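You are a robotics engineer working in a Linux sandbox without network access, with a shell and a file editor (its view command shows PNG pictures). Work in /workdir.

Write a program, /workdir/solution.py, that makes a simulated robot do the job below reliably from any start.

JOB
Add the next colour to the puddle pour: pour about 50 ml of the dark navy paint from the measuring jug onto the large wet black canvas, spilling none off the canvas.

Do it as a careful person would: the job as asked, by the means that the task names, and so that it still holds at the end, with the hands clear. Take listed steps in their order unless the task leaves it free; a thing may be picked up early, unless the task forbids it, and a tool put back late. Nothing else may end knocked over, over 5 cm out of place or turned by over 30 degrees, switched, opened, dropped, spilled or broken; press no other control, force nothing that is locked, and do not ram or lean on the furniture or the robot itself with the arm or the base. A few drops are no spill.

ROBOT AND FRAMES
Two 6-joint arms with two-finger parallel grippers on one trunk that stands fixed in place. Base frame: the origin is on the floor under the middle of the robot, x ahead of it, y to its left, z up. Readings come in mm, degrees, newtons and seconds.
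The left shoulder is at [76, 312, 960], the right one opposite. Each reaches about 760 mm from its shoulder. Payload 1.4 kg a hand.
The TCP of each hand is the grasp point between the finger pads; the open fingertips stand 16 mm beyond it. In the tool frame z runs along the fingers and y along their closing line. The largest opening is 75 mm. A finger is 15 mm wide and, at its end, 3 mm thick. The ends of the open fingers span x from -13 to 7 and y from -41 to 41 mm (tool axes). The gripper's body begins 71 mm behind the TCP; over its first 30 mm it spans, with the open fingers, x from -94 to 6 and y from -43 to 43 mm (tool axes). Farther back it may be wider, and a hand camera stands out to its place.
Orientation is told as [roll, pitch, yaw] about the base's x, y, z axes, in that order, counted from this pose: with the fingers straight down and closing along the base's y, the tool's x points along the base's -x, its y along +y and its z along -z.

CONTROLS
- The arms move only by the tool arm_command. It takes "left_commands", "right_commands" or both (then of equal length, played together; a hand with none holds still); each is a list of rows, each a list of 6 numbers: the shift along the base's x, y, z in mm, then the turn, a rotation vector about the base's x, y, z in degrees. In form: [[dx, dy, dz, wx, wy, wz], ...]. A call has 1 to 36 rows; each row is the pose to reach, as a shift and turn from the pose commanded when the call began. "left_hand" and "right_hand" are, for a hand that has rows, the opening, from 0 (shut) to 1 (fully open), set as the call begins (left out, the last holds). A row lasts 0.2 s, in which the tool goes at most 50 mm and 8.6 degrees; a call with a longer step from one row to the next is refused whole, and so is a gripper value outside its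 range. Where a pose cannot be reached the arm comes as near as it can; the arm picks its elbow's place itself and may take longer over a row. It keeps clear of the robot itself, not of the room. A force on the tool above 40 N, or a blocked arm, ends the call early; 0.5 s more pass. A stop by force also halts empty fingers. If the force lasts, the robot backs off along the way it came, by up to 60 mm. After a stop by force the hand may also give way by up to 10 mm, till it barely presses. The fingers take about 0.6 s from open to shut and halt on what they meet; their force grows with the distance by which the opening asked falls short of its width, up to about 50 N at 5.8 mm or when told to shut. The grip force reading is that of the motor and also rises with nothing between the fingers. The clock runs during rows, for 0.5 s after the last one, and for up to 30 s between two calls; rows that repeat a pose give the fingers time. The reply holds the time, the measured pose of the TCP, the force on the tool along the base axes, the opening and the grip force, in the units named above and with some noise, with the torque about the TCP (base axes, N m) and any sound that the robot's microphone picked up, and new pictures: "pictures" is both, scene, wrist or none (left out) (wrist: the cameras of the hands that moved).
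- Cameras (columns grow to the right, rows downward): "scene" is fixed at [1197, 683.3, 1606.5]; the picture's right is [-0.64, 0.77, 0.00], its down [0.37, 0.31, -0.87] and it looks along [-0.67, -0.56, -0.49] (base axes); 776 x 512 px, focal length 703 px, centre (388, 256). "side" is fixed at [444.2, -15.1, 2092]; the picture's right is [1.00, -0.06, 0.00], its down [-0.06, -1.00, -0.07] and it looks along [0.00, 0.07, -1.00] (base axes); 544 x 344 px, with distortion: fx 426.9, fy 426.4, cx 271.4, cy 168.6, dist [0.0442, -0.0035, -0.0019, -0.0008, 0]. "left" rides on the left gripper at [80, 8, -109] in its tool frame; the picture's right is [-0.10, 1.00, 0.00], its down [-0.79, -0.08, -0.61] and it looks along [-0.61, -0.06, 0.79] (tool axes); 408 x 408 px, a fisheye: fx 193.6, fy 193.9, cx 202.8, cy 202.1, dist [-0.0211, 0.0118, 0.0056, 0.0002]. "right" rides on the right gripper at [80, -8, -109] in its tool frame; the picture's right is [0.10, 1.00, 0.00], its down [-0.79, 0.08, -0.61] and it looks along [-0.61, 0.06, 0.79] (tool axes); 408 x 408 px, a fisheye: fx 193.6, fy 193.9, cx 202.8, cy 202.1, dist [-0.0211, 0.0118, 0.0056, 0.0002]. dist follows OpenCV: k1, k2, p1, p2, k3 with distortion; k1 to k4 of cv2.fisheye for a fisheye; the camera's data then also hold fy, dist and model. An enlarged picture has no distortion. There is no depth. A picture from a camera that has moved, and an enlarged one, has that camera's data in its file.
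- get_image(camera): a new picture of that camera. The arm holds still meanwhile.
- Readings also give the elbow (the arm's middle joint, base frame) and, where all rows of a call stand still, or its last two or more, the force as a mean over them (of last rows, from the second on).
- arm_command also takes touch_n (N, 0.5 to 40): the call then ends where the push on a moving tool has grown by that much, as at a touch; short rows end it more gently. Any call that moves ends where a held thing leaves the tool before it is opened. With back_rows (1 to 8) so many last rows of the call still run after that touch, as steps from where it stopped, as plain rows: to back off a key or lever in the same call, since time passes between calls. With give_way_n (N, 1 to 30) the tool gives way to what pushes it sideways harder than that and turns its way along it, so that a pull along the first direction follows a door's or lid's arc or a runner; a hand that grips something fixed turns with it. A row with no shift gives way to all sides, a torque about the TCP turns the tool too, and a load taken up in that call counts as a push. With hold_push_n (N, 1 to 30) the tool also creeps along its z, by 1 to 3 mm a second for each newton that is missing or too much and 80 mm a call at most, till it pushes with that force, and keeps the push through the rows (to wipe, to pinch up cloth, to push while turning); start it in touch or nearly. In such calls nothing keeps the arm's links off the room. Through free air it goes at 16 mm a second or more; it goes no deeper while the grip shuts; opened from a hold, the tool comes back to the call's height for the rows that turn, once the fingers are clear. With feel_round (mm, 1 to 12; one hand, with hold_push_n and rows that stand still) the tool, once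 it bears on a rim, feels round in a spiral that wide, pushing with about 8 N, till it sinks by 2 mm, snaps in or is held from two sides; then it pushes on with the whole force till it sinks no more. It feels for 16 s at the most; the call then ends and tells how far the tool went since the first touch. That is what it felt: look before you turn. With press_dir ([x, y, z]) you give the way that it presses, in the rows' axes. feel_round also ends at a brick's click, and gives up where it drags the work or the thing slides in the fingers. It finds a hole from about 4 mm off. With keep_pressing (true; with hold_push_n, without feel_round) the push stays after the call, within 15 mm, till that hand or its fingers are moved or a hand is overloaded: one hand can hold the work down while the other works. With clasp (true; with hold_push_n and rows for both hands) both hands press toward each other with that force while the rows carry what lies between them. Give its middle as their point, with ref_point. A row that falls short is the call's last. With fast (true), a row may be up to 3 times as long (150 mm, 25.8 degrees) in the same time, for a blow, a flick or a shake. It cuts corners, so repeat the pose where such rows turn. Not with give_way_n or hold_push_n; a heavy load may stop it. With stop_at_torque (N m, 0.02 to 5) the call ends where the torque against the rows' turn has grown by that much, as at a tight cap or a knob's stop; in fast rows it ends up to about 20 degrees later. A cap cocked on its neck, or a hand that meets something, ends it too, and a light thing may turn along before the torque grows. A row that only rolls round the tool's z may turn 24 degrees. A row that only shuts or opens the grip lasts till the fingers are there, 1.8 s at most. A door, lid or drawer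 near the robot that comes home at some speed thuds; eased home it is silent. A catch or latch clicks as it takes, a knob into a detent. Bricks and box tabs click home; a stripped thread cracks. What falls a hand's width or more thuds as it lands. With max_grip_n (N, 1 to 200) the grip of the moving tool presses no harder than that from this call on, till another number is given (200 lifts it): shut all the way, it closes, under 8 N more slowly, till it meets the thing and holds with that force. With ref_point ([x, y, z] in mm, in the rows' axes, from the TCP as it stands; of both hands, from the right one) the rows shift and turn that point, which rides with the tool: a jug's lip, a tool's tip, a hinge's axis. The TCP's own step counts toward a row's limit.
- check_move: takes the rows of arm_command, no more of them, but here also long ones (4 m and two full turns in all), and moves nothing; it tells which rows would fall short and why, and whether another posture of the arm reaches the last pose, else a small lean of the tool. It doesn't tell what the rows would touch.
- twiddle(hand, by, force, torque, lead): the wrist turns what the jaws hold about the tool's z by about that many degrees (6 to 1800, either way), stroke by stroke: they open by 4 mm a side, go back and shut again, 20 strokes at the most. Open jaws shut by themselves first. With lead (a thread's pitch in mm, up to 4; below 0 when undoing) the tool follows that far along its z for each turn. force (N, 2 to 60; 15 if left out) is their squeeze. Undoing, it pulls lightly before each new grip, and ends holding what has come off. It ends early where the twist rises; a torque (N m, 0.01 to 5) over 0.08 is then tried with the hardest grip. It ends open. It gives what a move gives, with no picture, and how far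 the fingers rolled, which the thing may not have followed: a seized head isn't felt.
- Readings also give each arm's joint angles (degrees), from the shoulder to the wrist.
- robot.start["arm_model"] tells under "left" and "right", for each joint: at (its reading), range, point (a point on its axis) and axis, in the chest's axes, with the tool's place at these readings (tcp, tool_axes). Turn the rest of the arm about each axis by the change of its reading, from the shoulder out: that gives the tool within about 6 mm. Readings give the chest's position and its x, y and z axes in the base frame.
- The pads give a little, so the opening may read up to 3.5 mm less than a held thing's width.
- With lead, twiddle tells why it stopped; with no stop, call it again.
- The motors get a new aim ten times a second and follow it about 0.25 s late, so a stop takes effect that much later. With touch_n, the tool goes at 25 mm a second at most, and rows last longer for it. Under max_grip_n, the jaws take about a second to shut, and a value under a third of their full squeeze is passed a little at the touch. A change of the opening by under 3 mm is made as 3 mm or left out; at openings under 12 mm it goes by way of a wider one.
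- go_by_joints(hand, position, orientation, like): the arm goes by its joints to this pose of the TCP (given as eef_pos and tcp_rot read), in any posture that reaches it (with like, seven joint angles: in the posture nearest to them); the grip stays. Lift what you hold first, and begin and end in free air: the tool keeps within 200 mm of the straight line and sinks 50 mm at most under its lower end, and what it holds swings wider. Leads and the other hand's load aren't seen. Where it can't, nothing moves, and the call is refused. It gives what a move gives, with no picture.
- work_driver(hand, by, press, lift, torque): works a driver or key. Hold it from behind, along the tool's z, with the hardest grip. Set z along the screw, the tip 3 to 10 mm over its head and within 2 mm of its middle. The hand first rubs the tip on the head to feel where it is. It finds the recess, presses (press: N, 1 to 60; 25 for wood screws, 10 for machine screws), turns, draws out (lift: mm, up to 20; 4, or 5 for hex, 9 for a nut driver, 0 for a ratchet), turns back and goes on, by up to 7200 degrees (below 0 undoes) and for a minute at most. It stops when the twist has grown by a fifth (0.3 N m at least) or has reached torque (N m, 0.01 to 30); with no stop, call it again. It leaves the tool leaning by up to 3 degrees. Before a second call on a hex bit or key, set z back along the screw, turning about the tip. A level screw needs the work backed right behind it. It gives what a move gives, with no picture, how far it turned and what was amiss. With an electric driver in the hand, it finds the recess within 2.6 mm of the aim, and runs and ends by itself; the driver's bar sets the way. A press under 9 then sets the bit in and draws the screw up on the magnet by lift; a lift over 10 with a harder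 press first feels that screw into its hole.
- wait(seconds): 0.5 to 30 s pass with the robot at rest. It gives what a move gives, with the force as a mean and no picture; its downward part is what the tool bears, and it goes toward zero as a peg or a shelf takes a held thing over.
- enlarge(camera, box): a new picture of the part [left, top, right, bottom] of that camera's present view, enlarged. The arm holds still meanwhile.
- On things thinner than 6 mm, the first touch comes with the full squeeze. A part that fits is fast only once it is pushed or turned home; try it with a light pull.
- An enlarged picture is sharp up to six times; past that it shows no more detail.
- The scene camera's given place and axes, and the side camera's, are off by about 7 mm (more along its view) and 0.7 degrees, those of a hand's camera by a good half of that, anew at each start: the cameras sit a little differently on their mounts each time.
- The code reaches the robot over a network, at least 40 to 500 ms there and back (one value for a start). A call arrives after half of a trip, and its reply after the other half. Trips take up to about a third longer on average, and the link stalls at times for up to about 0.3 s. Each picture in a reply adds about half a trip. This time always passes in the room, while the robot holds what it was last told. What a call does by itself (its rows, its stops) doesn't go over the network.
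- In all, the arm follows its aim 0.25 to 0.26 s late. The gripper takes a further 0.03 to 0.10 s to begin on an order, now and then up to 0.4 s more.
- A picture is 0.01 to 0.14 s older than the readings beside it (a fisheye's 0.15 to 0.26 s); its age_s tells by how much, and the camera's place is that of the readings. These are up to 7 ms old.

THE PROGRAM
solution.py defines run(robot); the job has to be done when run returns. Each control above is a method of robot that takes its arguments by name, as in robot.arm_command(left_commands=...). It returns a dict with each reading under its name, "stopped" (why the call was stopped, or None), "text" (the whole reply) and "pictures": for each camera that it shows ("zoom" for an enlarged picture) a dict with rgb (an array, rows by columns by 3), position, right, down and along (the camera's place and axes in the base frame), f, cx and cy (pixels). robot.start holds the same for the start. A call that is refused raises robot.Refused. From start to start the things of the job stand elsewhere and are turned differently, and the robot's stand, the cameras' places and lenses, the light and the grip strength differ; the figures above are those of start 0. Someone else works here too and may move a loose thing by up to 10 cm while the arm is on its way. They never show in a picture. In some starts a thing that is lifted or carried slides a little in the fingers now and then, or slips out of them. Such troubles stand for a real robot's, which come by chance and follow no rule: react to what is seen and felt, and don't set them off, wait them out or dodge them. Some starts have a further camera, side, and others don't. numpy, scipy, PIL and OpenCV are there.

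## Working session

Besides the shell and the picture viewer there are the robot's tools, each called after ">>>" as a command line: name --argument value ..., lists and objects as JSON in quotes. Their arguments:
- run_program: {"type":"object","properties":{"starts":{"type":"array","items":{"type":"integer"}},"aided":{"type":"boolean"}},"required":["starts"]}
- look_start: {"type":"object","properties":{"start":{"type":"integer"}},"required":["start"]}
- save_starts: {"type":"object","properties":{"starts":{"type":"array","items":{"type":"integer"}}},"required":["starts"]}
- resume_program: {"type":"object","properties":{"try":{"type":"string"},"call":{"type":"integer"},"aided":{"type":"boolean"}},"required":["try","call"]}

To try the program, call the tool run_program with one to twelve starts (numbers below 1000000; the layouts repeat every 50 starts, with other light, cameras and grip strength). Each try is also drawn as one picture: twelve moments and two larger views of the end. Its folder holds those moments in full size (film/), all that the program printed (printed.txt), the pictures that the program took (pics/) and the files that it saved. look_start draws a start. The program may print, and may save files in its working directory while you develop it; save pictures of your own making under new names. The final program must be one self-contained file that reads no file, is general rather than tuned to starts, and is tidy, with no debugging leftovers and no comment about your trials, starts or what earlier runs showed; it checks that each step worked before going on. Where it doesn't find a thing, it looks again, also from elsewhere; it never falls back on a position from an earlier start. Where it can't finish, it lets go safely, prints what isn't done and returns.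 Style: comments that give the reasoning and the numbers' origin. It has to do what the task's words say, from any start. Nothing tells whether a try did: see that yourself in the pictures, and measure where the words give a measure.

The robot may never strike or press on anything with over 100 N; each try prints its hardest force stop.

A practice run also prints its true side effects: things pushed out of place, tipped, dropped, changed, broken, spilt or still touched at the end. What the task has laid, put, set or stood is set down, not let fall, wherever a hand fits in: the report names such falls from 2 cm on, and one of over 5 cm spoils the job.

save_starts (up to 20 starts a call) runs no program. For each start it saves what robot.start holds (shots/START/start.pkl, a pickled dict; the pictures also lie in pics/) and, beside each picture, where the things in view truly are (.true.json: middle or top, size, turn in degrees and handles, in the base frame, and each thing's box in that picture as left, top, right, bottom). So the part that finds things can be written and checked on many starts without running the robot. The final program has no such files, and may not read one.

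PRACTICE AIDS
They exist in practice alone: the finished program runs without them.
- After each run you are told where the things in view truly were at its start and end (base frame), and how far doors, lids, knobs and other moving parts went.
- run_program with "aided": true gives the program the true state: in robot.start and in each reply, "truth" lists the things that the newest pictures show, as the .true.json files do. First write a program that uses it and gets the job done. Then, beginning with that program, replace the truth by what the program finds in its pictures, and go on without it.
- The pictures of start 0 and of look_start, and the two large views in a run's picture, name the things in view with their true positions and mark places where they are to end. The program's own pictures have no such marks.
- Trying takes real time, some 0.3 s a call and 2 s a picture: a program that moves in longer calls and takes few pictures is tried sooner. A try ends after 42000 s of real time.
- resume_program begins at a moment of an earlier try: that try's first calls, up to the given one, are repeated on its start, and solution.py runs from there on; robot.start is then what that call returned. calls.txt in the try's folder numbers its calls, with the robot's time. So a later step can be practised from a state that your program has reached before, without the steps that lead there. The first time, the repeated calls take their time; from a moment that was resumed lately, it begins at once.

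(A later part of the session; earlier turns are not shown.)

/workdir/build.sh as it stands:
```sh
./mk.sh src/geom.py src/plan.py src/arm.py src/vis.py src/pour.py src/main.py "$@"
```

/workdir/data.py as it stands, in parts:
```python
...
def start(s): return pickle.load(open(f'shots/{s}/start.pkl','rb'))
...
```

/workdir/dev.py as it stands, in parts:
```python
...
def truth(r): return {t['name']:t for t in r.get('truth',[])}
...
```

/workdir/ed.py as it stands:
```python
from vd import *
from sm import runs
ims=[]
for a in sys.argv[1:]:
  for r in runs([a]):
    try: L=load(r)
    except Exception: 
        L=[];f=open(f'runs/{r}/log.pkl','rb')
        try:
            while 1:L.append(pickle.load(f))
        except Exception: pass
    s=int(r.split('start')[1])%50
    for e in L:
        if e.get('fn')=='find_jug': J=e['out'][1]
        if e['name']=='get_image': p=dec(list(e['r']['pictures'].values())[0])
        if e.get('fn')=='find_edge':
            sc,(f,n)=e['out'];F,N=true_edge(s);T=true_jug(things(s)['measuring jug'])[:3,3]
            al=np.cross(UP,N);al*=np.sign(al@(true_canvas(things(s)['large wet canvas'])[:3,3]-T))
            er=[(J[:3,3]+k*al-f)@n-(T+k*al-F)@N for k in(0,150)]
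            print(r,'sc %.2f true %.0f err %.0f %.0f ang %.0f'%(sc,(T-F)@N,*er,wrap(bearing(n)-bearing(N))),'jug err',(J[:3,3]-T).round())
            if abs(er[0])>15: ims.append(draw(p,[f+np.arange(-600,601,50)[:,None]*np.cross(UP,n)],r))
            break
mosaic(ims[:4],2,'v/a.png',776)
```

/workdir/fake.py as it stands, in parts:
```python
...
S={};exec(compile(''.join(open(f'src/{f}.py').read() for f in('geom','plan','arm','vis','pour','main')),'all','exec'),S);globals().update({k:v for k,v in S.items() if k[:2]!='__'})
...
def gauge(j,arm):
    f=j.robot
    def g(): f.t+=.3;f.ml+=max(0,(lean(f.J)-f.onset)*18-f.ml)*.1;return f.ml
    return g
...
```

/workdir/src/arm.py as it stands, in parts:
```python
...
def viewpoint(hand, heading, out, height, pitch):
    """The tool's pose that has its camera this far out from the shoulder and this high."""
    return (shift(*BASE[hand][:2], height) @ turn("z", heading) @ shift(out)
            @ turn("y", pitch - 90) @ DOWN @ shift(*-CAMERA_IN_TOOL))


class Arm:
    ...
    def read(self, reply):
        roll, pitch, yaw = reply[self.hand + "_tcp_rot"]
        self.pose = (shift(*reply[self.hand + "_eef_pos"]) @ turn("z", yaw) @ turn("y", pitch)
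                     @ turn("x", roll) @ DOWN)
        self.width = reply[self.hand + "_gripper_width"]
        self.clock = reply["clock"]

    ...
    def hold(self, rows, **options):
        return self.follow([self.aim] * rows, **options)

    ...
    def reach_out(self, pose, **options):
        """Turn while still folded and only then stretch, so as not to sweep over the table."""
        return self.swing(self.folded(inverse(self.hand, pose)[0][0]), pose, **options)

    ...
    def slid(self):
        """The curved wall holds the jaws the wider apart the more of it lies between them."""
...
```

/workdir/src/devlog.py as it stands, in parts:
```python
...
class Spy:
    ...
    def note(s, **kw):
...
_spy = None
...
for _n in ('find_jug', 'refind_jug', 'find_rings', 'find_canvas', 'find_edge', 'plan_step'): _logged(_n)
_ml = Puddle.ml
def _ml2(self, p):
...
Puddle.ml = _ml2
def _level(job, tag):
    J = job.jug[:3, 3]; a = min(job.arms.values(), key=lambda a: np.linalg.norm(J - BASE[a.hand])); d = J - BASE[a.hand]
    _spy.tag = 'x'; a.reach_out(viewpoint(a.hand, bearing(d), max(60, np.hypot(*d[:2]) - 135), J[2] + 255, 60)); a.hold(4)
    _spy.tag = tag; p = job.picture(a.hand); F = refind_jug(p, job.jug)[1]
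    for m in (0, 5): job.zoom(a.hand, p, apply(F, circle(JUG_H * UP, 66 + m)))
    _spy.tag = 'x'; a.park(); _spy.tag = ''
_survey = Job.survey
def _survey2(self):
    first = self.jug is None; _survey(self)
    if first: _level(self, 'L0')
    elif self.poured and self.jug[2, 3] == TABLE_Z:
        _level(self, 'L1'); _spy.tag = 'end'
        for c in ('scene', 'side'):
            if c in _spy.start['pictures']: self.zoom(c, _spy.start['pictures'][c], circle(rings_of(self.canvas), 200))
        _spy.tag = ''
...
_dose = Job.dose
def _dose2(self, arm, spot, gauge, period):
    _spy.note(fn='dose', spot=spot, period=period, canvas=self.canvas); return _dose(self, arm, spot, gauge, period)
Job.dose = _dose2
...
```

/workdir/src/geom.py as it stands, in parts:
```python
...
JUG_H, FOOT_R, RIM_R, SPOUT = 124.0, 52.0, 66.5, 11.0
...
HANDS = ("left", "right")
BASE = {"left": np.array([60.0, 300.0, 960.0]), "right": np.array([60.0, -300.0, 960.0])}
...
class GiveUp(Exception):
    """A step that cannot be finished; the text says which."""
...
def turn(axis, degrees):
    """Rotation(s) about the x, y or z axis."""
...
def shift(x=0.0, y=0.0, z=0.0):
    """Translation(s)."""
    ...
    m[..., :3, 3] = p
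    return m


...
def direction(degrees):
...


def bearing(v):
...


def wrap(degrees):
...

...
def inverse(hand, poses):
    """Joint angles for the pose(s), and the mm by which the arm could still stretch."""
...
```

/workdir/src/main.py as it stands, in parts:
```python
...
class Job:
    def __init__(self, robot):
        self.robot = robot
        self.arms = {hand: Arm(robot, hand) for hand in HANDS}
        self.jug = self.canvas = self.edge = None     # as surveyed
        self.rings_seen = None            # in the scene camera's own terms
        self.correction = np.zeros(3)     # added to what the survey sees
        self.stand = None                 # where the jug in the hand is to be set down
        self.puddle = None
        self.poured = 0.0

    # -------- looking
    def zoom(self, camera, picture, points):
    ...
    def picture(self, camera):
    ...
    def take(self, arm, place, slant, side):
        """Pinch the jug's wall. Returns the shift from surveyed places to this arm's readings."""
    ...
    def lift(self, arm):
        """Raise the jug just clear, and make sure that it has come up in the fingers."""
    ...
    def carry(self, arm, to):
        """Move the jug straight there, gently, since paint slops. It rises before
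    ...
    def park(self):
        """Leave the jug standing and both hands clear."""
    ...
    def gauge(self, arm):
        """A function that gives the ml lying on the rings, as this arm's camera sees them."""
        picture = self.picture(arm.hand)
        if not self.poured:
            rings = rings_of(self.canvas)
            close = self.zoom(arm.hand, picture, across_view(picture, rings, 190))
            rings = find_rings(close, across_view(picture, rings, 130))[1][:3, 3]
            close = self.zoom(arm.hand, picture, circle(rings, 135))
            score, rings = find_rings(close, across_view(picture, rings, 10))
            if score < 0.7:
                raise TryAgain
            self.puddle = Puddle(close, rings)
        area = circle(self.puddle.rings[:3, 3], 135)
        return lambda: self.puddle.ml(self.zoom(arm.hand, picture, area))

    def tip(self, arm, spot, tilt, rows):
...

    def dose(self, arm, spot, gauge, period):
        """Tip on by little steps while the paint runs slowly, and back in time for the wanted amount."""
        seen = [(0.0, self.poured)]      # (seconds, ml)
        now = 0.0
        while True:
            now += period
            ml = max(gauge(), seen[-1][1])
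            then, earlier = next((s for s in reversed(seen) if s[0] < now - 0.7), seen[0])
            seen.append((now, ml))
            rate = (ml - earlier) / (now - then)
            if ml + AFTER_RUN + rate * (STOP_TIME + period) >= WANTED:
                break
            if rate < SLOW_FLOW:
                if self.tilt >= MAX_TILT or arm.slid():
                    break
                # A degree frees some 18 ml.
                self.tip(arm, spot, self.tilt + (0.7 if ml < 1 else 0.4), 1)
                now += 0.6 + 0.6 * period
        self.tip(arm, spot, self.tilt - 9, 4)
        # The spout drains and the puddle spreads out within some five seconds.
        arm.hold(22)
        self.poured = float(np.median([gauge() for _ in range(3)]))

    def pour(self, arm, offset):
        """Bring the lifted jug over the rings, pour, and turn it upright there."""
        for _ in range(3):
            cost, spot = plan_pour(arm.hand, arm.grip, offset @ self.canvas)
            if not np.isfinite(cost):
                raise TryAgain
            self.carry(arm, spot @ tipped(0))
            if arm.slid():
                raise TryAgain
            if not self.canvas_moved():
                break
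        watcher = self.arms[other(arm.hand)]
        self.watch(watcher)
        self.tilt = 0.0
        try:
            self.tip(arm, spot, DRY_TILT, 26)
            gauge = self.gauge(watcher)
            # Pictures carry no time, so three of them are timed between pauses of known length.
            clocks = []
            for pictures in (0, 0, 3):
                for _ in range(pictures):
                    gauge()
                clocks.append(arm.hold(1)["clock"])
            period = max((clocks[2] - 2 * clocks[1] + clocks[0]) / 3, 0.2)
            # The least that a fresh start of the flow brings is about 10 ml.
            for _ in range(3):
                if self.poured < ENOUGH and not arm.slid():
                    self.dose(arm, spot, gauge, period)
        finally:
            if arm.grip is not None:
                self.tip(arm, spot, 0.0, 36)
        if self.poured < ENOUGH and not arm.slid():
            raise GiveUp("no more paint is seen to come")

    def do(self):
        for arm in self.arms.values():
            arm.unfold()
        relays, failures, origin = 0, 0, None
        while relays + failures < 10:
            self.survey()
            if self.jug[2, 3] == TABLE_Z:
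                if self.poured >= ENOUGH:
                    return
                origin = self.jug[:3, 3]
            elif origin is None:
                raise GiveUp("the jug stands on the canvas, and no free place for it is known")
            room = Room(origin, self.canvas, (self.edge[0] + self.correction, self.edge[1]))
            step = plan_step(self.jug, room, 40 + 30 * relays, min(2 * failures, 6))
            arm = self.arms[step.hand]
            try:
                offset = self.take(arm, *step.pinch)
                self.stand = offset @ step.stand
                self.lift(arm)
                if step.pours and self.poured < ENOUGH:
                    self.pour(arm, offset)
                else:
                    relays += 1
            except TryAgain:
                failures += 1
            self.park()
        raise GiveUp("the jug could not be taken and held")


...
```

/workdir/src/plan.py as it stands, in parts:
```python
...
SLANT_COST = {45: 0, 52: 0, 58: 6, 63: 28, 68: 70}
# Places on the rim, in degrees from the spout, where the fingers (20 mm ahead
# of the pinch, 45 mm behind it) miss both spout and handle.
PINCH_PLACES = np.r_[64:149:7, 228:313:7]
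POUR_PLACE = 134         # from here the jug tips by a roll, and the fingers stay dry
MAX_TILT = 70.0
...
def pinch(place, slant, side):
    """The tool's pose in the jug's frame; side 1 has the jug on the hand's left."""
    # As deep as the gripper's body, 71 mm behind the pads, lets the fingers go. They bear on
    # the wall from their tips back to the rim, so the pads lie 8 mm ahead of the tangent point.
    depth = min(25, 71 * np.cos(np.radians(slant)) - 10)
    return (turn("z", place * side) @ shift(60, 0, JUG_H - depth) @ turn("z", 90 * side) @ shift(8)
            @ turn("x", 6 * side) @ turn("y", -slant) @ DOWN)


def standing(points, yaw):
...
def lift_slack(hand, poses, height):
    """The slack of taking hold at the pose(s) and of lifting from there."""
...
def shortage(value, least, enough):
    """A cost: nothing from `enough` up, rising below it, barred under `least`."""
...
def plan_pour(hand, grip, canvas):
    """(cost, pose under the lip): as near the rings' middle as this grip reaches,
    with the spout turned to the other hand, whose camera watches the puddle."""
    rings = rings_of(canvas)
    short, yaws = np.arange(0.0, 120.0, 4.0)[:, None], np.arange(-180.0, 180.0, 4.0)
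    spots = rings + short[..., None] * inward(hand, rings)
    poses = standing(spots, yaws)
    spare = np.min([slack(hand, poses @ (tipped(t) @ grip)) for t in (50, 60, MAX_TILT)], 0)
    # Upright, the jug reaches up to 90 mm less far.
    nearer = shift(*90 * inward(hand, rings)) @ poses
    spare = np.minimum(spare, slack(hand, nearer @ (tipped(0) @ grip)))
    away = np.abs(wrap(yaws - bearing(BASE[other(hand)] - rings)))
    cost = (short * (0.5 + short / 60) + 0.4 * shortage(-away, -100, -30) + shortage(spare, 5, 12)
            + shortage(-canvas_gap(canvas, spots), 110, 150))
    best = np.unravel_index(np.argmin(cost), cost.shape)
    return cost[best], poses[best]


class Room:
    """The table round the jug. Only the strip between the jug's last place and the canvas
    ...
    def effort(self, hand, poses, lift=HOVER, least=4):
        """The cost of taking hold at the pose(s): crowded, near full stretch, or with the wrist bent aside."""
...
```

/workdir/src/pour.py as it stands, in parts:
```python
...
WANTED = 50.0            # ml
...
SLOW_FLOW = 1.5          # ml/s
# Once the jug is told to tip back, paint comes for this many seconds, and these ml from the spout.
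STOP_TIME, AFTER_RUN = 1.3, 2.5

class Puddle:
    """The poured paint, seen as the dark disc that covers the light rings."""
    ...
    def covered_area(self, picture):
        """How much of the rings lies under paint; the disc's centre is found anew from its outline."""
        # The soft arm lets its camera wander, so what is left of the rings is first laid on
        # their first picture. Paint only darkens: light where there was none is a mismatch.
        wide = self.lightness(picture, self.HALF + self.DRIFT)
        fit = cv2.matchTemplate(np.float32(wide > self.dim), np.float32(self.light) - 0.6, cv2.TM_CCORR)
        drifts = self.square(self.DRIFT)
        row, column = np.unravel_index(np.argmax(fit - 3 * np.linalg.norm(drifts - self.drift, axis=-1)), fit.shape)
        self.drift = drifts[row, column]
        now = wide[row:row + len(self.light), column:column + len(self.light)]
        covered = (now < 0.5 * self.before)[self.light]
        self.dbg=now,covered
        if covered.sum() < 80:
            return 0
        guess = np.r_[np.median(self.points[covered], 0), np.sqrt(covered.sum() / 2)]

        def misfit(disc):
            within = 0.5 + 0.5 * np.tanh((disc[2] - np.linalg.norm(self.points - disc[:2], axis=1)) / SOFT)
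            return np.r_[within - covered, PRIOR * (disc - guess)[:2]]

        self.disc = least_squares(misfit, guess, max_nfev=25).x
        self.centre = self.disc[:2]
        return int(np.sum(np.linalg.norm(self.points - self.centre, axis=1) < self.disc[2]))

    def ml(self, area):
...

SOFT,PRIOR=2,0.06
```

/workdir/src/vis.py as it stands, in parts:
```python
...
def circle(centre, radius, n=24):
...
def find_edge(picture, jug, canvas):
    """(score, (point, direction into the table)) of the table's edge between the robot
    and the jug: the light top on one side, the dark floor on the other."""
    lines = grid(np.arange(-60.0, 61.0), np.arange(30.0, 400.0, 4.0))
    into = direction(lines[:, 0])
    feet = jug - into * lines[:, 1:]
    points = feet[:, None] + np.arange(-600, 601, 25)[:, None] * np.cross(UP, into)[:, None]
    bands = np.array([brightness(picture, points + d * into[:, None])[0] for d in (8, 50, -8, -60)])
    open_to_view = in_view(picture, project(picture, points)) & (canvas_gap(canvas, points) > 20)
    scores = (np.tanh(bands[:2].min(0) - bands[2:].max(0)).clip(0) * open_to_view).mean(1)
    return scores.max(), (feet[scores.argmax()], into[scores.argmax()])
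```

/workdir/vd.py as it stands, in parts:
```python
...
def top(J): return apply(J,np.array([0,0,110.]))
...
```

View /workdir/v/a.png

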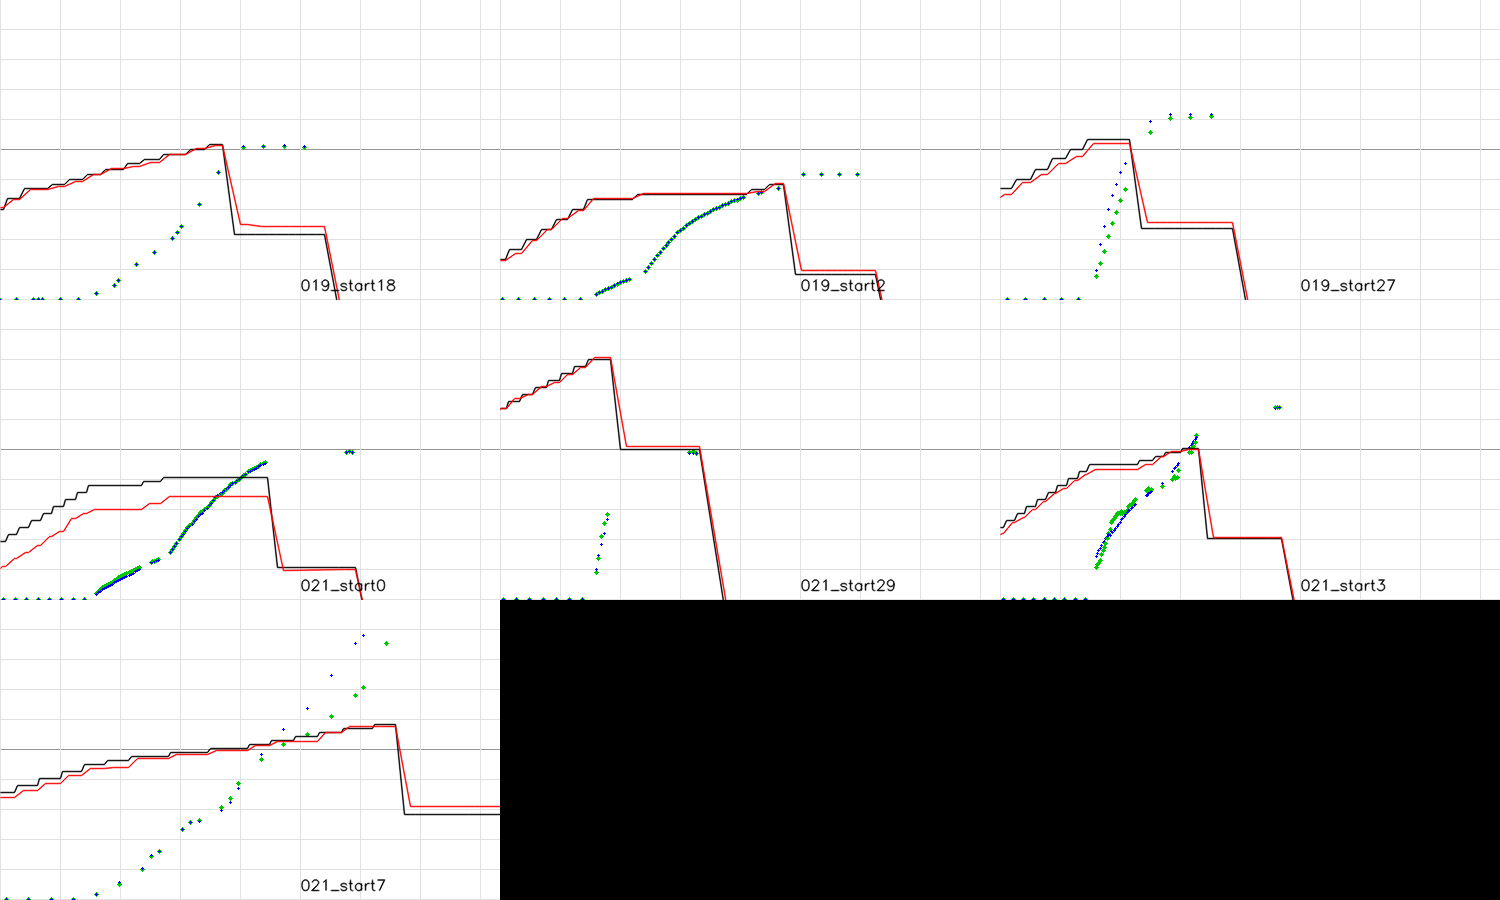

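```bash
cd /workdir && python - <<'E'
import re
def sub(f,a,b):
    s=open(f).read();assert s.count(a)==1,(f,a,s.count(a));open(f,'w').write(s.replace(a,b))
# ---- grip model
sub('src/plan.py','''    # As deep as the gripper's body, 71 mm behind the pads, lets the fingers go. They bear on
    # the wall from their tips back to the rim, so the pads lie 8 mm ahead of the tangent point.
    depth = min(25, 71 * np.cos(np.radians(slant)) - 10)
    return (turn("z", place * side) @ shift(60, 0, JUG_H - depth) @ turn("z", 90 * side) @ shift(8)
''','''    # As deep as the gripper's body, 71 mm behind the pads, lets the fingers go. They bear on the
    # wall from the rim to their tips, 16 mm beyond the pads, and it settles square to the middle of that.
    cos, sin, _ = direction(slant)
    depth = min(25, 71 * cos - 10)
    ahead = (depth / cos - 16) * sin / 2
    return (turn("z", place * side) @ shift(60, 0, JUG_H - depth) @ turn("z", 90 * side) @ shift(ahead)
''')
sub('src/plan.py','''# Places on the rim, in degrees from the spout, where the fingers (20 mm ahead
# of the pinch, 45 mm behind it) miss both spout and handle.
PINCH_PLACES = np.r_[64:149:7, 228:313:7]
POUR_PLACE = 134 ''','''# Places on the rim, in degrees from the spout, where the fingers (30 mm to
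# either side of the pinch) miss both spout and handle.
PINCH_PLACES = np.r_[60:145:7, 224:309:7]
POUR_PLACE = 128 ''')
sub('src/plan.py','for t in (50, 60, MAX_TILT)]','for t in (55, 62, MAX_TILT)]')
sub('src/plan.py','''    # Upright, the jug reaches up to 90 mm less far.
    nearer = shift(*90 * inward''','''    # Upright, the jug reaches up to 100 mm less far.
    nearer = shift(*100 * inward''')
# ---- edge
sub('src/vis.py','''    return scores.max(), (feet[scores.argmax()], into[scores.argmax()])
''','''    foot, into = feet[scores.argmax()], into[scores.argmax()]
    # A camera on the robot's side sees the lower edge of the 30 mm thick top.
    sight = foot - picture["position"]
    return scores.max(), (foot + into * (4 + 30 * max(sight @ into / -sight[2], 0)), into)
''')
# ---- puddle
sub('src/pour.py','/ SOFT)','/ 2)');sub('src/pour.py','PRIOR * (disc','0.06 * (disc');sub('src/pour.py','SOFT,PRIOR=2,0.06\n','\n')
sub('src/pour.py','        self.dbg=now,covered\n','')
sub('src/pour.py','''        self.disc = least_squares(misfit, guess, max_nfev=25).x
        self.centre = self.disc[:2]
        return int(np.sum(np.linalg.norm(self.points - self.centre, axis=1) < self.disc[2]))
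''','''        disc = least_squares(misfit, guess, max_nfev=25).x
        self.centre = disc[:2]
        return int(np.sum(np.linalg.norm(self.points - self.centre, axis=1) < disc[2]))
''')
sub('src/pour.py','STOP_TIME, AFTER_RUN = 1.3, 2.5','STOP_TIME, AFTER_RUN = 0.7, 2.5')
# ---- main
sub('src/main.py','''        self.poured = 0.0
''','''        self.tilt = self.poured = 0.0
''')
sub('src/main.py','''"""A function that gives the ml lying on the rings, as this arm's camera sees them."""''','''"""A function that gives the area of the rings that this arm's camera sees covered."""''')
sub('src/main.py','return lambda: self.puddle.ml(self.zoom','return lambda: self.puddle.covered_area(self.zoom')
s=open('src/main.py').read();i=s.index('    def dose(');j=s.index('    def pour(')
s=s[:i]+'''    def dose(self, arm, spot, gauge):
        """Tip on by little steps while the paint runs slowly, and back in time for the wanted amount."""
        seen = [(arm.hold(1)["clock"], gauge())]      # (time, covered area)
        now, period, steps = arm.clock, 0.5, 0
        while True:
            now += period
            then, earlier = next((s for s in reversed(seen) if s[0] < now - 0.6), seen[0])
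            seen.append((now, gauge()))
            ml = self.puddle.ml(seen[-1][1])
            rate = (ml - self.puddle.ml(earlier)) / (now - then)
            # This picture is a period old, and the next chance to stop comes a period later.
            if ml + AFTER_RUN + rate * (STOP_TIME + 1.5 * period) >= WANTED:
                break
            if rate < SLOW_FLOW:
                if self.tilt >= MAX_TILT or arm.slid():
                    break
                # A degree frees some 20 ml.
                self.tip(arm, spot, self.tilt + (0.7 if ml < 1 else 0.4), 1)
                # Pictures carry no time. One takes 1.5 trips of the network; a step takes one, and 0.7 s.
                now, steps = arm.clock, steps + 1
                period = max((now - seen[0][0] - 0.7 * steps) / (len(seen) + steps / 1.5), 0.08)
        self.tip(arm, spot, self.tilt - 9, 3)
        # The spout drains and the puddle spreads out within some five seconds.
        arm.hold(22)
        self.poured = float(np.median([self.puddle.ml(gauge()) for _ in range(3)]))

'''+s[j:]
i=s.index('            # Pictures carry no time, so three');j=s.index('            # The least that')
s=s[:i]+s[j:]
s=s.replace('self.dose(arm, spot, gauge, period)','self.dose(arm, spot, gauge)')
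open('src/main.py','w').write(s)
sub('src/main.py','''                self.stand = offset @ step.stand
                self.lift(arm)
''','''                self.stand = offset @ self.jug
                self.lift(arm)
                self.stand = offset @ step.stand
''')
# ---- devlog
s=open('src/devlog.py').read()
i=s.index('_ml = Puddle.ml');j=s.index('def _level')
s=s[:i]+'''_ml = Puddle.covered_area
def _ml2(self, p):
    t = _tm.process_time(); r = _ml(self, p); _spy.note(fn='ml', out=self.ml(r), centre=self.centre, cpu=_tm.process_time() - t); return r
Puddle.covered_area = _ml2
WEIGH = globals().get('WEIGH', '')
def _weigh(job):
    _spy.tag = 'x'; job.picture('scene'); S, t = _spy.truth.get('kitchen scale'), _spy.truth['measuring jug']
    if S is None: return print('no scale')
    err = (job.jug[:3, 3] - t['centre'] - 14.5 * direction(t['yaw'])) * [1, 1, 0]
    at = np.r_[S['centre'][:2], 918.0]; place = at - 20 * job.edge[1] + err
    yaws = np.arange(-180., 180, 10); stands = standing(place, yaws); room = Room(job.jug[:3, 3], job.canvas, job.edge); opts = []
    for hand, side, slant, pl in itertools.product(HANDS, (1, -1), (45, 52, 58, 63), PINCH_PLACES):
        g = pinch(pl, slant, side); c = room.effort(hand, job.jug @ g, least=8) + SLANT_COST[slant]
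        if np.isfinite(c):
            c = c + shortage(lift_slack(hand, stands @ g, 60), 6, 20) + 0.2 * np.abs(inverse(hand, stands @ g)[0][..., 4]) + 0.1 * np.abs(wrap(yaws - bearing(job.jug[:3, 0])))
            opts.append((c.min(), hand, (pl, slant, side), stands[c.argmin()]))
    c, hand, how, stand = min(opts, key=lambda o: o[0])
    if not np.isfinite(c): return print('scale out of reach')
    a = job.arms[hand]
    try:
        off = job.take(a, *how); job.stand = off @ job.jug; job.lift(a); job.stand = off @ stand
        job.carry(a, shift(z=50) @ job.stand)
    except TryAgain:
        job.park(); _survey(job); _spy.n = _spy.__dict__.get('n', 0) + 1
        return _weigh(job) if _spy.n < 3 else None
    job.park(); d = at - BASE[hand]
    a.reach_out(viewpoint(hand, bearing(d), min(np.hypot(*d[:2]) + 60, 300), 1170, 60)); _spy.tag = 'weigh'
    p = job.picture(hand); disp = at + 75 * job.edge[1]
    job.zoom(hand, p, circle(disp, 110))
    for c in ('scene', 'side'):
        if c in _spy.start['pictures']: job.zoom(c, _spy.start['pictures'][c], circle(disp, 70))
    _spy.tag = 'x'; a.park()
'''+s[j:]
s=s.replace('''    if first: _level(self, 'L0')
''','''    if first:
        if WEIGH != 'after': _level(self, 'L0')
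        if WEIGH == 'before': _weigh(self); raise GiveUp('weighed')
''').replace('''200))
        _spy.tag = \'\'''','''200))
        if WEIGH == 'after': _weigh(self)
        _spy.tag = \'\'''').replace('gauge, period','gauge').replace('period=period, ','period=0, ')
open('src/devlog.py','w').write(s)
E
echo "WEIGH='before'" > src/wb.py; echo "WEIGH='after'" > src/wa.py
sed -i '/P.dbg/d' pd.py
cat mk.sh; ./build.sh src/wb.py src/devlog.py; python ed.py 020 | grep -E "start(8|38|48)"; cat fake.py | head -90; grep -n "display\|disp" e5.py | head
```

```text
#!/bin/bash
cat "$@" | grep -v -E '^from (kin|dev|vis) import' > solution.py
python -m py_compile solution.py
020_start38 sc 0.27 true 143 err 11 11 ang 0 jug err [ 2. 19. -5.]
020_start48 sc 0.24 true 200 err 10 10 ang 0 jug err [3. 3. 3.]
020_start8 sc 0.28 true 93 err 25 25 ang 0 jug err [-4.  3. -0.]
# kinematic dry run of solution.py (no devlog) with a stand-in robot and stand-in vision: python fake.py SEED [starts]
import sys,os,io,contextlib,traceback,numpy as np
import lib
S={};exec(compile(''.join(open(f'src/{f}.py').read() for f in('geom','plan','arm','vis','pour','main')),'all','exec'),S);globals().update({k:v for k,v in S.items() if k[:2]!='__'})
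FING=grid([-13,7],[-22,22],[16,-30]);BODY=grid([-94,-44,6],[-43,0,43],[-71,-120,-170]);CAM=grid([70,90],[-16,16],[-102,-122])
def boxd(P,T,h):
    d=np.abs(apply(np.linalg.inv(T),P))-h;return (np.linalg.norm(d.clip(0),axis=1)+d.max(1).clip(None,0)).min()
def jugd(P,J):
    p=apply(np.linalg.inv(J),P);d=np.c_[np.hypot(p[:,0],p[:,1])-wall_radius(p[:,2].clip(0,124)),p[:,2]-124]
    a=(np.linalg.norm(d.clip(0),axis=1)+d.max(1).clip(None,0)).min()
    return min(a,boxd(P,J@shift(-80,0,76),[15,8,36]))
class Fake:
    class Refused(Exception): pass
    def __init__(s,n,rng):
        s.n=n;s.start=lib.start(n);th=lib.things(n);s.J=lib.true_jug(th['measuring jug']);s.C=lib.true_canvas(th['large wet canvas']);s.C[2,3]=950
        F=lib.table_frame(th) if n not in(7,21) else None
        s.obs=[] if F is None else [(F@shift(175,65,1012)@turn('z',165),[50,26,113]),(F@shift(-40,-225,1025),[62,62,125])]
        s.P={h:lib.rp(s.start,h) for h in HANDS};s.w={h:75 for h in HANDS};s.t=0;s.rel=None;s.rng=rng
        s.es=np.r_[rng.normal(0,11,2),0];s.ea={h:np.r_[rng.normal(0,7,2),rng.normal(5,9)] for h in HANDS}
        s.m=dict(obs=999,jug=999,canv=999,jc=999);s.where={};s.ml=0;s.picks=0;s.land=None;s.onset=rng.uniform(46,60)
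    def low(s,k,v):
        if v<s.m[k]: s.m[k]=v;s.where[k]=[f.name for f in traceback.extract_stack()][-6:-3]
    def reply(s):
        r=dict(stopped=None,text='',clock=s.t,pictures={k:k for k in('left','right','scene','zoom')})
        for h in HANDS:
            r[h+'_eef_pos']=s.P[h][:3,3];r[h+'_tcp_rot']=Rotation.from_matrix((s.P[h]@DOWN)[:3,:3]).as_euler('xyz',degrees=True);r[h+'_gripper_width']=s.w[h]
        return r
    def arm_command(s,**kw):
        for h in HANDS:
            if h+'_commands' in kw:
                rows=np.array(kw[h+'_commands']);P0=s.P[h];s.t+=.2*len(rows)+.7;last=P0;E=shift(*-s.ea[h])
                if kw.get(h+'_hand')==0: s.rel=np.linalg.inv(E@P0)@s.J;s.w[h]=7;s.picks+=1
                elif h+'_hand' in kw:
                    if s.w[h]==7: s.J=standing(np.r_[s.J[:2,3],900],bearing(s.J[:3,0])+s.rng.normal(0,4))@shift(*s.rng.normal(0,4,2))
                    s.w[h]=75*kw[h+'_hand']
                for r in rows:
                    P=shift(*r[:3])@spin(r[3:],P0[:3,3])@P0
                    assert np.linalg.norm(P[:3,3]-last[:3,3])<50 and np.linalg.norm(rotation_between(P,last))<8.6
                    assert slack(h,P)>-2,(slack(h,P),inverse(h,P));last=P;T=E@P
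                    pts=apply(T,np.r_[BODY,CAM,FING]);s.low('canv',boxd(pts,s.C@shift(z=-10),[305,233,10]))
                    if s.w[h]==7:
                        s.J=T@s.rel;jp=apply(s.J,np.r_[circle(0*UP,52),circle(50*UP,58),circle(124*UP,67),[[-94,0,42]]]);pts=np.r_[pts,jp]
                        s.low('jc',boxd(jp,s.C@shift(z=-10),[305,233,10]))
                        if lean(s.J)>s.onset: s.land=apply(s.J,LIP)
                    else: s.low('jug',jugd(pts[len(BODY):-len(FING)] if s.job.arms[h].at_jug else pts,s.J))
                    for o in s.obs: s.low('obs',boxd(pts,*o))
                s.P[h]=P
        return s.reply()
    def enlarge(s,**kw): s.t+=.3;return s.reply()
    get_image=enlarge
def survey(j):
    f=j.robot;f.job=j;n=np.r_[f.rng.normal(0,2,2),0]
    j.jug=j.level(shift(*f.es+n)@f.J@turn('z',f.rng.normal(0,1.5)),900);j.canvas=j.level(shift(*f.es)@f.C,950);e=lib.true_edge(f.n);j.edge=(e[0]+f.es,e[1])
def gauge(j,arm):
    f=j.robot
    def g(): f.t+=.3;f.ml+=max(0,(lean(f.J)-f.onset)*18-f.ml)*.1;return f.ml
    return g
Job.survey=survey;Job.gauge=gauge;Job.canvas_moved=lambda j:False
_i=Job.__init__
def init(j,r): _i(j,r);r.job=j
Job.__init__=init
seed=int(sys.argv[1]);tot=[]
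for n in map(int,sys.argv[2:]) if sys.argv[2:] else range(50):
    f=Fake(n,np.random.default_rng(seed*100+n))
    S['refind_jug']=lambda h,e:(.6,shift(*f.ea[h])@f.J@spin(f.rng.normal(0,2.5,3),100*UP))
    o=io.StringIO()
    with contextlib.redirect_stdout(o): run(f)
    d=np.linalg.norm((f.land-rings_of(f.C))[:2]) if f.land is not None else -1;e=lib.true_edge(n)
    tot.append([f.picks,d,f.t]);bad={k:(round(v),f.where[k]) for k,v in f.m.items() if v<3}
    if bad or 'Not' in o.getvalue() or d>65 or f.picks>3 or sys.argv[2:]: print(n,'picks',f.picks,'land %.0f'%d,'edge %.0f'%((f.J[:3,3]-e[0])@e[1]),bad,o.getvalue().strip()[:70].replace('the jug stands on the table.',''))
tot=np.array(tot);print('mean picks, land, time',tot.mean(0),'max',tot.max(0))
```

```bash
cd /workdir && python - <<'E'
s=open('fake.py').read()
s=s.replace("    return g\n","    j.puddle=type('P',(),dict(ml=staticmethod(lambda a:a)));return g\n")
open('fake.py','w').write(s)
E
python fake.py 1
```

```text
3 picks 2 land 90 edge 112 {} Poured about 47 ml; 
5 picks 2 land -1 edge 71 {'canv': (-1, ['park', 'put', 'hold'])} Not done: the left arm cannot follow its way. About 0 of 50 ml are pou
8 picks 3 land 66 edge 93 {} Poured about 45 ml; 
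27 picks 2 land 6 edge 59 {'canv': (0, ['park', 'put', 'hold'])} Poured about 46 ml; 
29 picks 3 land 83 edge 82 {} Poured about 47 ml; 
33 picks 3 land 8 edge 100 {'canv': (-5, ['do', 'unfold', 'line'])} Poured about 47 ml; 
42 picks 2 land 66 edge 88 {} Poured about 47 ml; 
mean picks, land, time [  2.   20.8 160.8] max [  3.   90.2 209.1]
```

>>> run_program --starts '[0,7,29]' --aided true

```text
start 0: the program ran to its end; ended at 178 s after 91 calls; force stops 0; side effects: none; picture: runs/022_start0/film.png
truly, at the start (base frame, mm): measuring jug middle [507.0, -144.0, 962.0], turned 2.0 degrees; large wet canvas middle [599.0, 198.0, 909.0], turned -3.0 degrees; kitchen scale middle [475.0, -450.0, 909.0], turned 92.0 degrees; kitchen scale tare button middle [559.0, -392.0, 919.0], slid to -0.0 (shut 0.0, open 2.0); white paint cup middle [492.0, 596.0, 948.0], turned 90.0 degrees; water spray bottle middle [650.0, -385.0, 1012.0], turned 165.0 degrees; magenta paint cup middle [609.0, 616.0, 947.0], turned 90.0 degrees
truly, at the end (base frame, mm): measuring jug middle [475.0, -94.0, 971.0], turned 34.0 degrees; large wet canvas middle [599.0, 198.0, 909.0], turned -3.0 degrees; kitchen scale middle [475.0, -450.0, 909.0], turned 92.0 degrees; kitchen scale tare button middle [559.0, -392.0, 919.0], slid to -0.0 (shut 0.0, open 2.0); pouring medium pump middle [458.0, -675.0, 1145.0], slid to -0.0 (shut 0.0, open 22.0); pouring medium jug middle [435.0, -675.0, 1007.0], turned 90.0 degrees; white paint cup middle [492.0, 596.0, 948.0], turned 90.0 degrees
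truly, parts that move: kitchen scale tare button slides from 0 (shut) to 2 (open) mm: -0 at the start, -0 to -0 on the way, -0 at the end; water spray bottle trigger turns from 0 (shut) to 20 (open) degrees: -0 at the start, -0 to -0 on the way, -0 at the end; pouring medium pump slides from 0 (shut) to 22 (open) mm: -0 at the start, -0 to -0 on the way, -0 at the end; spinner plate turns from 0 (shut) to 360 (open) degrees: -0 at the start, -0 to -0 on the way, -0 at the end
Not done: the upright jug is not to be seen. About 0 of 50 ml are poured.

start 7: the program ran to its end; ended at 91 s after 37 calls; force stops 0; side effects: none; picture: runs/022_start7/film.png
truly, at the start (base frame, mm): measuring jug middle [618.0, 327.0, 962.0], turned 52.0 degrees; large wet canvas middle [410.0, 725.0, 925.0], turned 37.0 degrees
truly, at the end (base frame, mm): measuring jug middle [683.0, 112.0, 980.0], turned 52.0 degrees; large wet canvas middle [410.0, 725.0, 925.0], turned 37.0 degrees
truly, parts that move: water spray bottle trigger turns from 0 (shut) to 20 (open) degrees: -0 at the start, -0 to -0 on the way, -0 at the end; kitchen scale tare button slides from 0 (shut) to 2 (open) mm: -0 at the start, -0 to -0 on the way, -0 at the end; spinner plate turns from 0 (shut) to 360 (open) degrees: -0 at the start, -0 to -0 on the way, -0 at the end; pouring medium pump slides from 0 (shut) to 22 (open) mm: -0 at the start, -0 to -0 on the way, -0 at the end
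Not done: weighed. About 0 of 50 ml are poured.

start 29: the program ran to its end; ended at 73 s after 36 calls; force stops 0; side effects: none; picture: runs/022_start29/film.png
truly, at the start (base frame, mm): measuring jug middle [545.0, -270.0, 962.0], turned 24.0 degrees; large wet canvas middle [764.0, 174.0, 925.0], turned 9.0 degrees; kitchen scale middle [525.0, -500.0, 909.0], turned 92.0 degrees; kitchen scale tare button middle [609.0, -442.0, 919.0], slid to -0.0 (shut 0.0, open 2.0); white paint cup middle [542.0, 546.0, 948.0], turned 90.0 degrees; water spray bottle middle [700.0, -435.0, 1012.0], turned 165.0 degrees; magenta paint cup middle [659.0, 566.0, 947.0], turned 90.0 degrees
truly, at the end (base frame, mm): measuring jug middle [485.0, -512.0, 980.0], turned -12.0 degrees; large wet canvas middle [764.0, 174.0, 925.0], turned 9.0 degrees; kitchen scale middle [525.0, -500.0, 909.0], turned 92.0 degrees; white paint cup middle [542.0, 546.0, 948.0], turned 90.0 degrees
truly, parts that move: kitchen scale tare button slides from 0 (shut) to 2 (open) mm: -0 at the start, -0 to -0 on the way, -0 at the end; water spray bottle trigger turns from 0 (shut) to 20 (open) degrees: -0 at the start, -0 to -0 on the way, -0 at the end; pouring medium pump slides from 0 (shut) to 22 (open) mm: -0 at the start, -0 to -0 on the way, -0 at the end; spinner plate turns from 0 (shut) to 360 (open) degrees: -0 at the start, -0 to -0 on the way, -0 at the end
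Not done: weighed. About 0 of 50 ml are poured.
```

```bash
cd /workdir && cat show.py; python show.py 022_start0 18 48 | cut -c1-230
```

```text
from lib import *
def sh(v):
    if isinstance(v,(tuple,list)): return '('+' '.join(sh(x) for x in v)+')'
    if isinstance(v,np.ndarray) and v.shape==(4,4): return '%s y%d l%.0f'%(v[:3,3].round().astype(int),bearing(v[:3,0]),lean(v))
    if isinstance(v,(float,np.floating)): return '%.2f'%v
    return str(v)
if __name__=='__main__':
  L=load(sys.argv[1]);a,b=(int(sys.argv[2]),int(sys.argv[3])) if len(sys.argv)>2 else (0,9999)
  for i,e in enumerate(L):
    if not a<=i<=b: continue
    if e['name']=='note': print(i,*[sh(v) for k,v in e.items() if k not in('name','cpu')]);continue
    t=tr(e);ts=t and 'J'+sh(true_jug(t))[:-3]+' t%d'%t['tilt'] or ''
    if e['name']!='arm_command': continue
    h='left' if 'left_commands' in e['kw'] else 'right';r=e['r'];P=rp(r,h);A=e['arms'][h]['aim']
    print(i,e['tag'] or '/'.join(e['stack'][1:3][::-1]),h[0],'t%.0f'%r['clock'],'dt%.0f'%e['dt'],P[:3,3].round().astype(int),'e',(P[:3,3]-A[:3,3]).round().astype(int),'st%d'%inverse(h,P)[1],'w',r[h+'_gripper_width'],ts,r['stopped'] or '',[k+str(r[k]) for k in r if 'sound' in k or 'heard' in k] or '')
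19 x r t27 dt5 [ 212 -357 1120] e [-1 -1  0] st155 w 75.1 J[ 521 -143  900] y2 t0  
21 x r t33 dt6 [ 446  -96 1094] e [-5  0  0] st80 w 38.1 J[ 521 -143  900] y2 t0  
23 refind_jug (0.65 [ 532 -133  910] y7 l2)
25 find_rings (0.95 [656 251 936] y0 l3)
27 find_rings (0.94 [655 251 935] y0 l3)
28 find_canvas (1.26 [584 202 935] y-5 l0)
29 x r t37 dt2 [ 499  -83 1068] e [-4 -2  0] st69 w 38.1 J[ 521 -143  900] y2 t0  
30 x r t39 dt2 [ 503  -80 1004] e [-1  1 -4] st106 w 38.1 J[ 521 -143  900] y2 t0  
31 x r t41 dt2 [ 504  -85 1005] e [ 0 -4 -3] st106 w 5.5 J[ 533 -142  897] y13 t3  
32 x r t44 dt5 [ 501  -83 1030] e [-2 -2 -7] st91 w 5.2 J[ 530 -136  921] y14 t2  
33 x r t47 dt53 [ 500 -235 1106] e [ 29 150  28] st100 w 0.0 J[ 499 -177  900] y6 t0 stopped in row 16 (right hand): the held thing left the tool; the commanded pose is now the measured one 
34 x r t48 dt28 [ 500 -235 1106] e [0 0 0] st100 w 34.0 J[ 499 -177  900] y6 t0  
35 x r t50 dt2 [ 499 -235 1167] e [0 0 1] st52 w 34.0 J[ 499 -177  900] y6 t0  
36 x r t55 dt5 [ 215 -356 1121] e [1 0 2] st155 w 74.7 J[ 499 -177  900] y6 t0  
39 find_jug (0.82 [ 483 -174  899] y9 l0 0.07)
40 find_rings (0.95 [656 251 936] y0 l3)
42 find_rings (0.94 [655 251 935] y0 l3)
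43 find_canvas (1.27 [584 202 935] y-5 l0)
45 x r t63 dt5 [ 426 -129 1093] e [-3  1 -1] st101 w 37.7 J[ 499 -177  900] y6 t0  
47 refind_jug (0.67 [ 513 -169  911] y9 l2)
```

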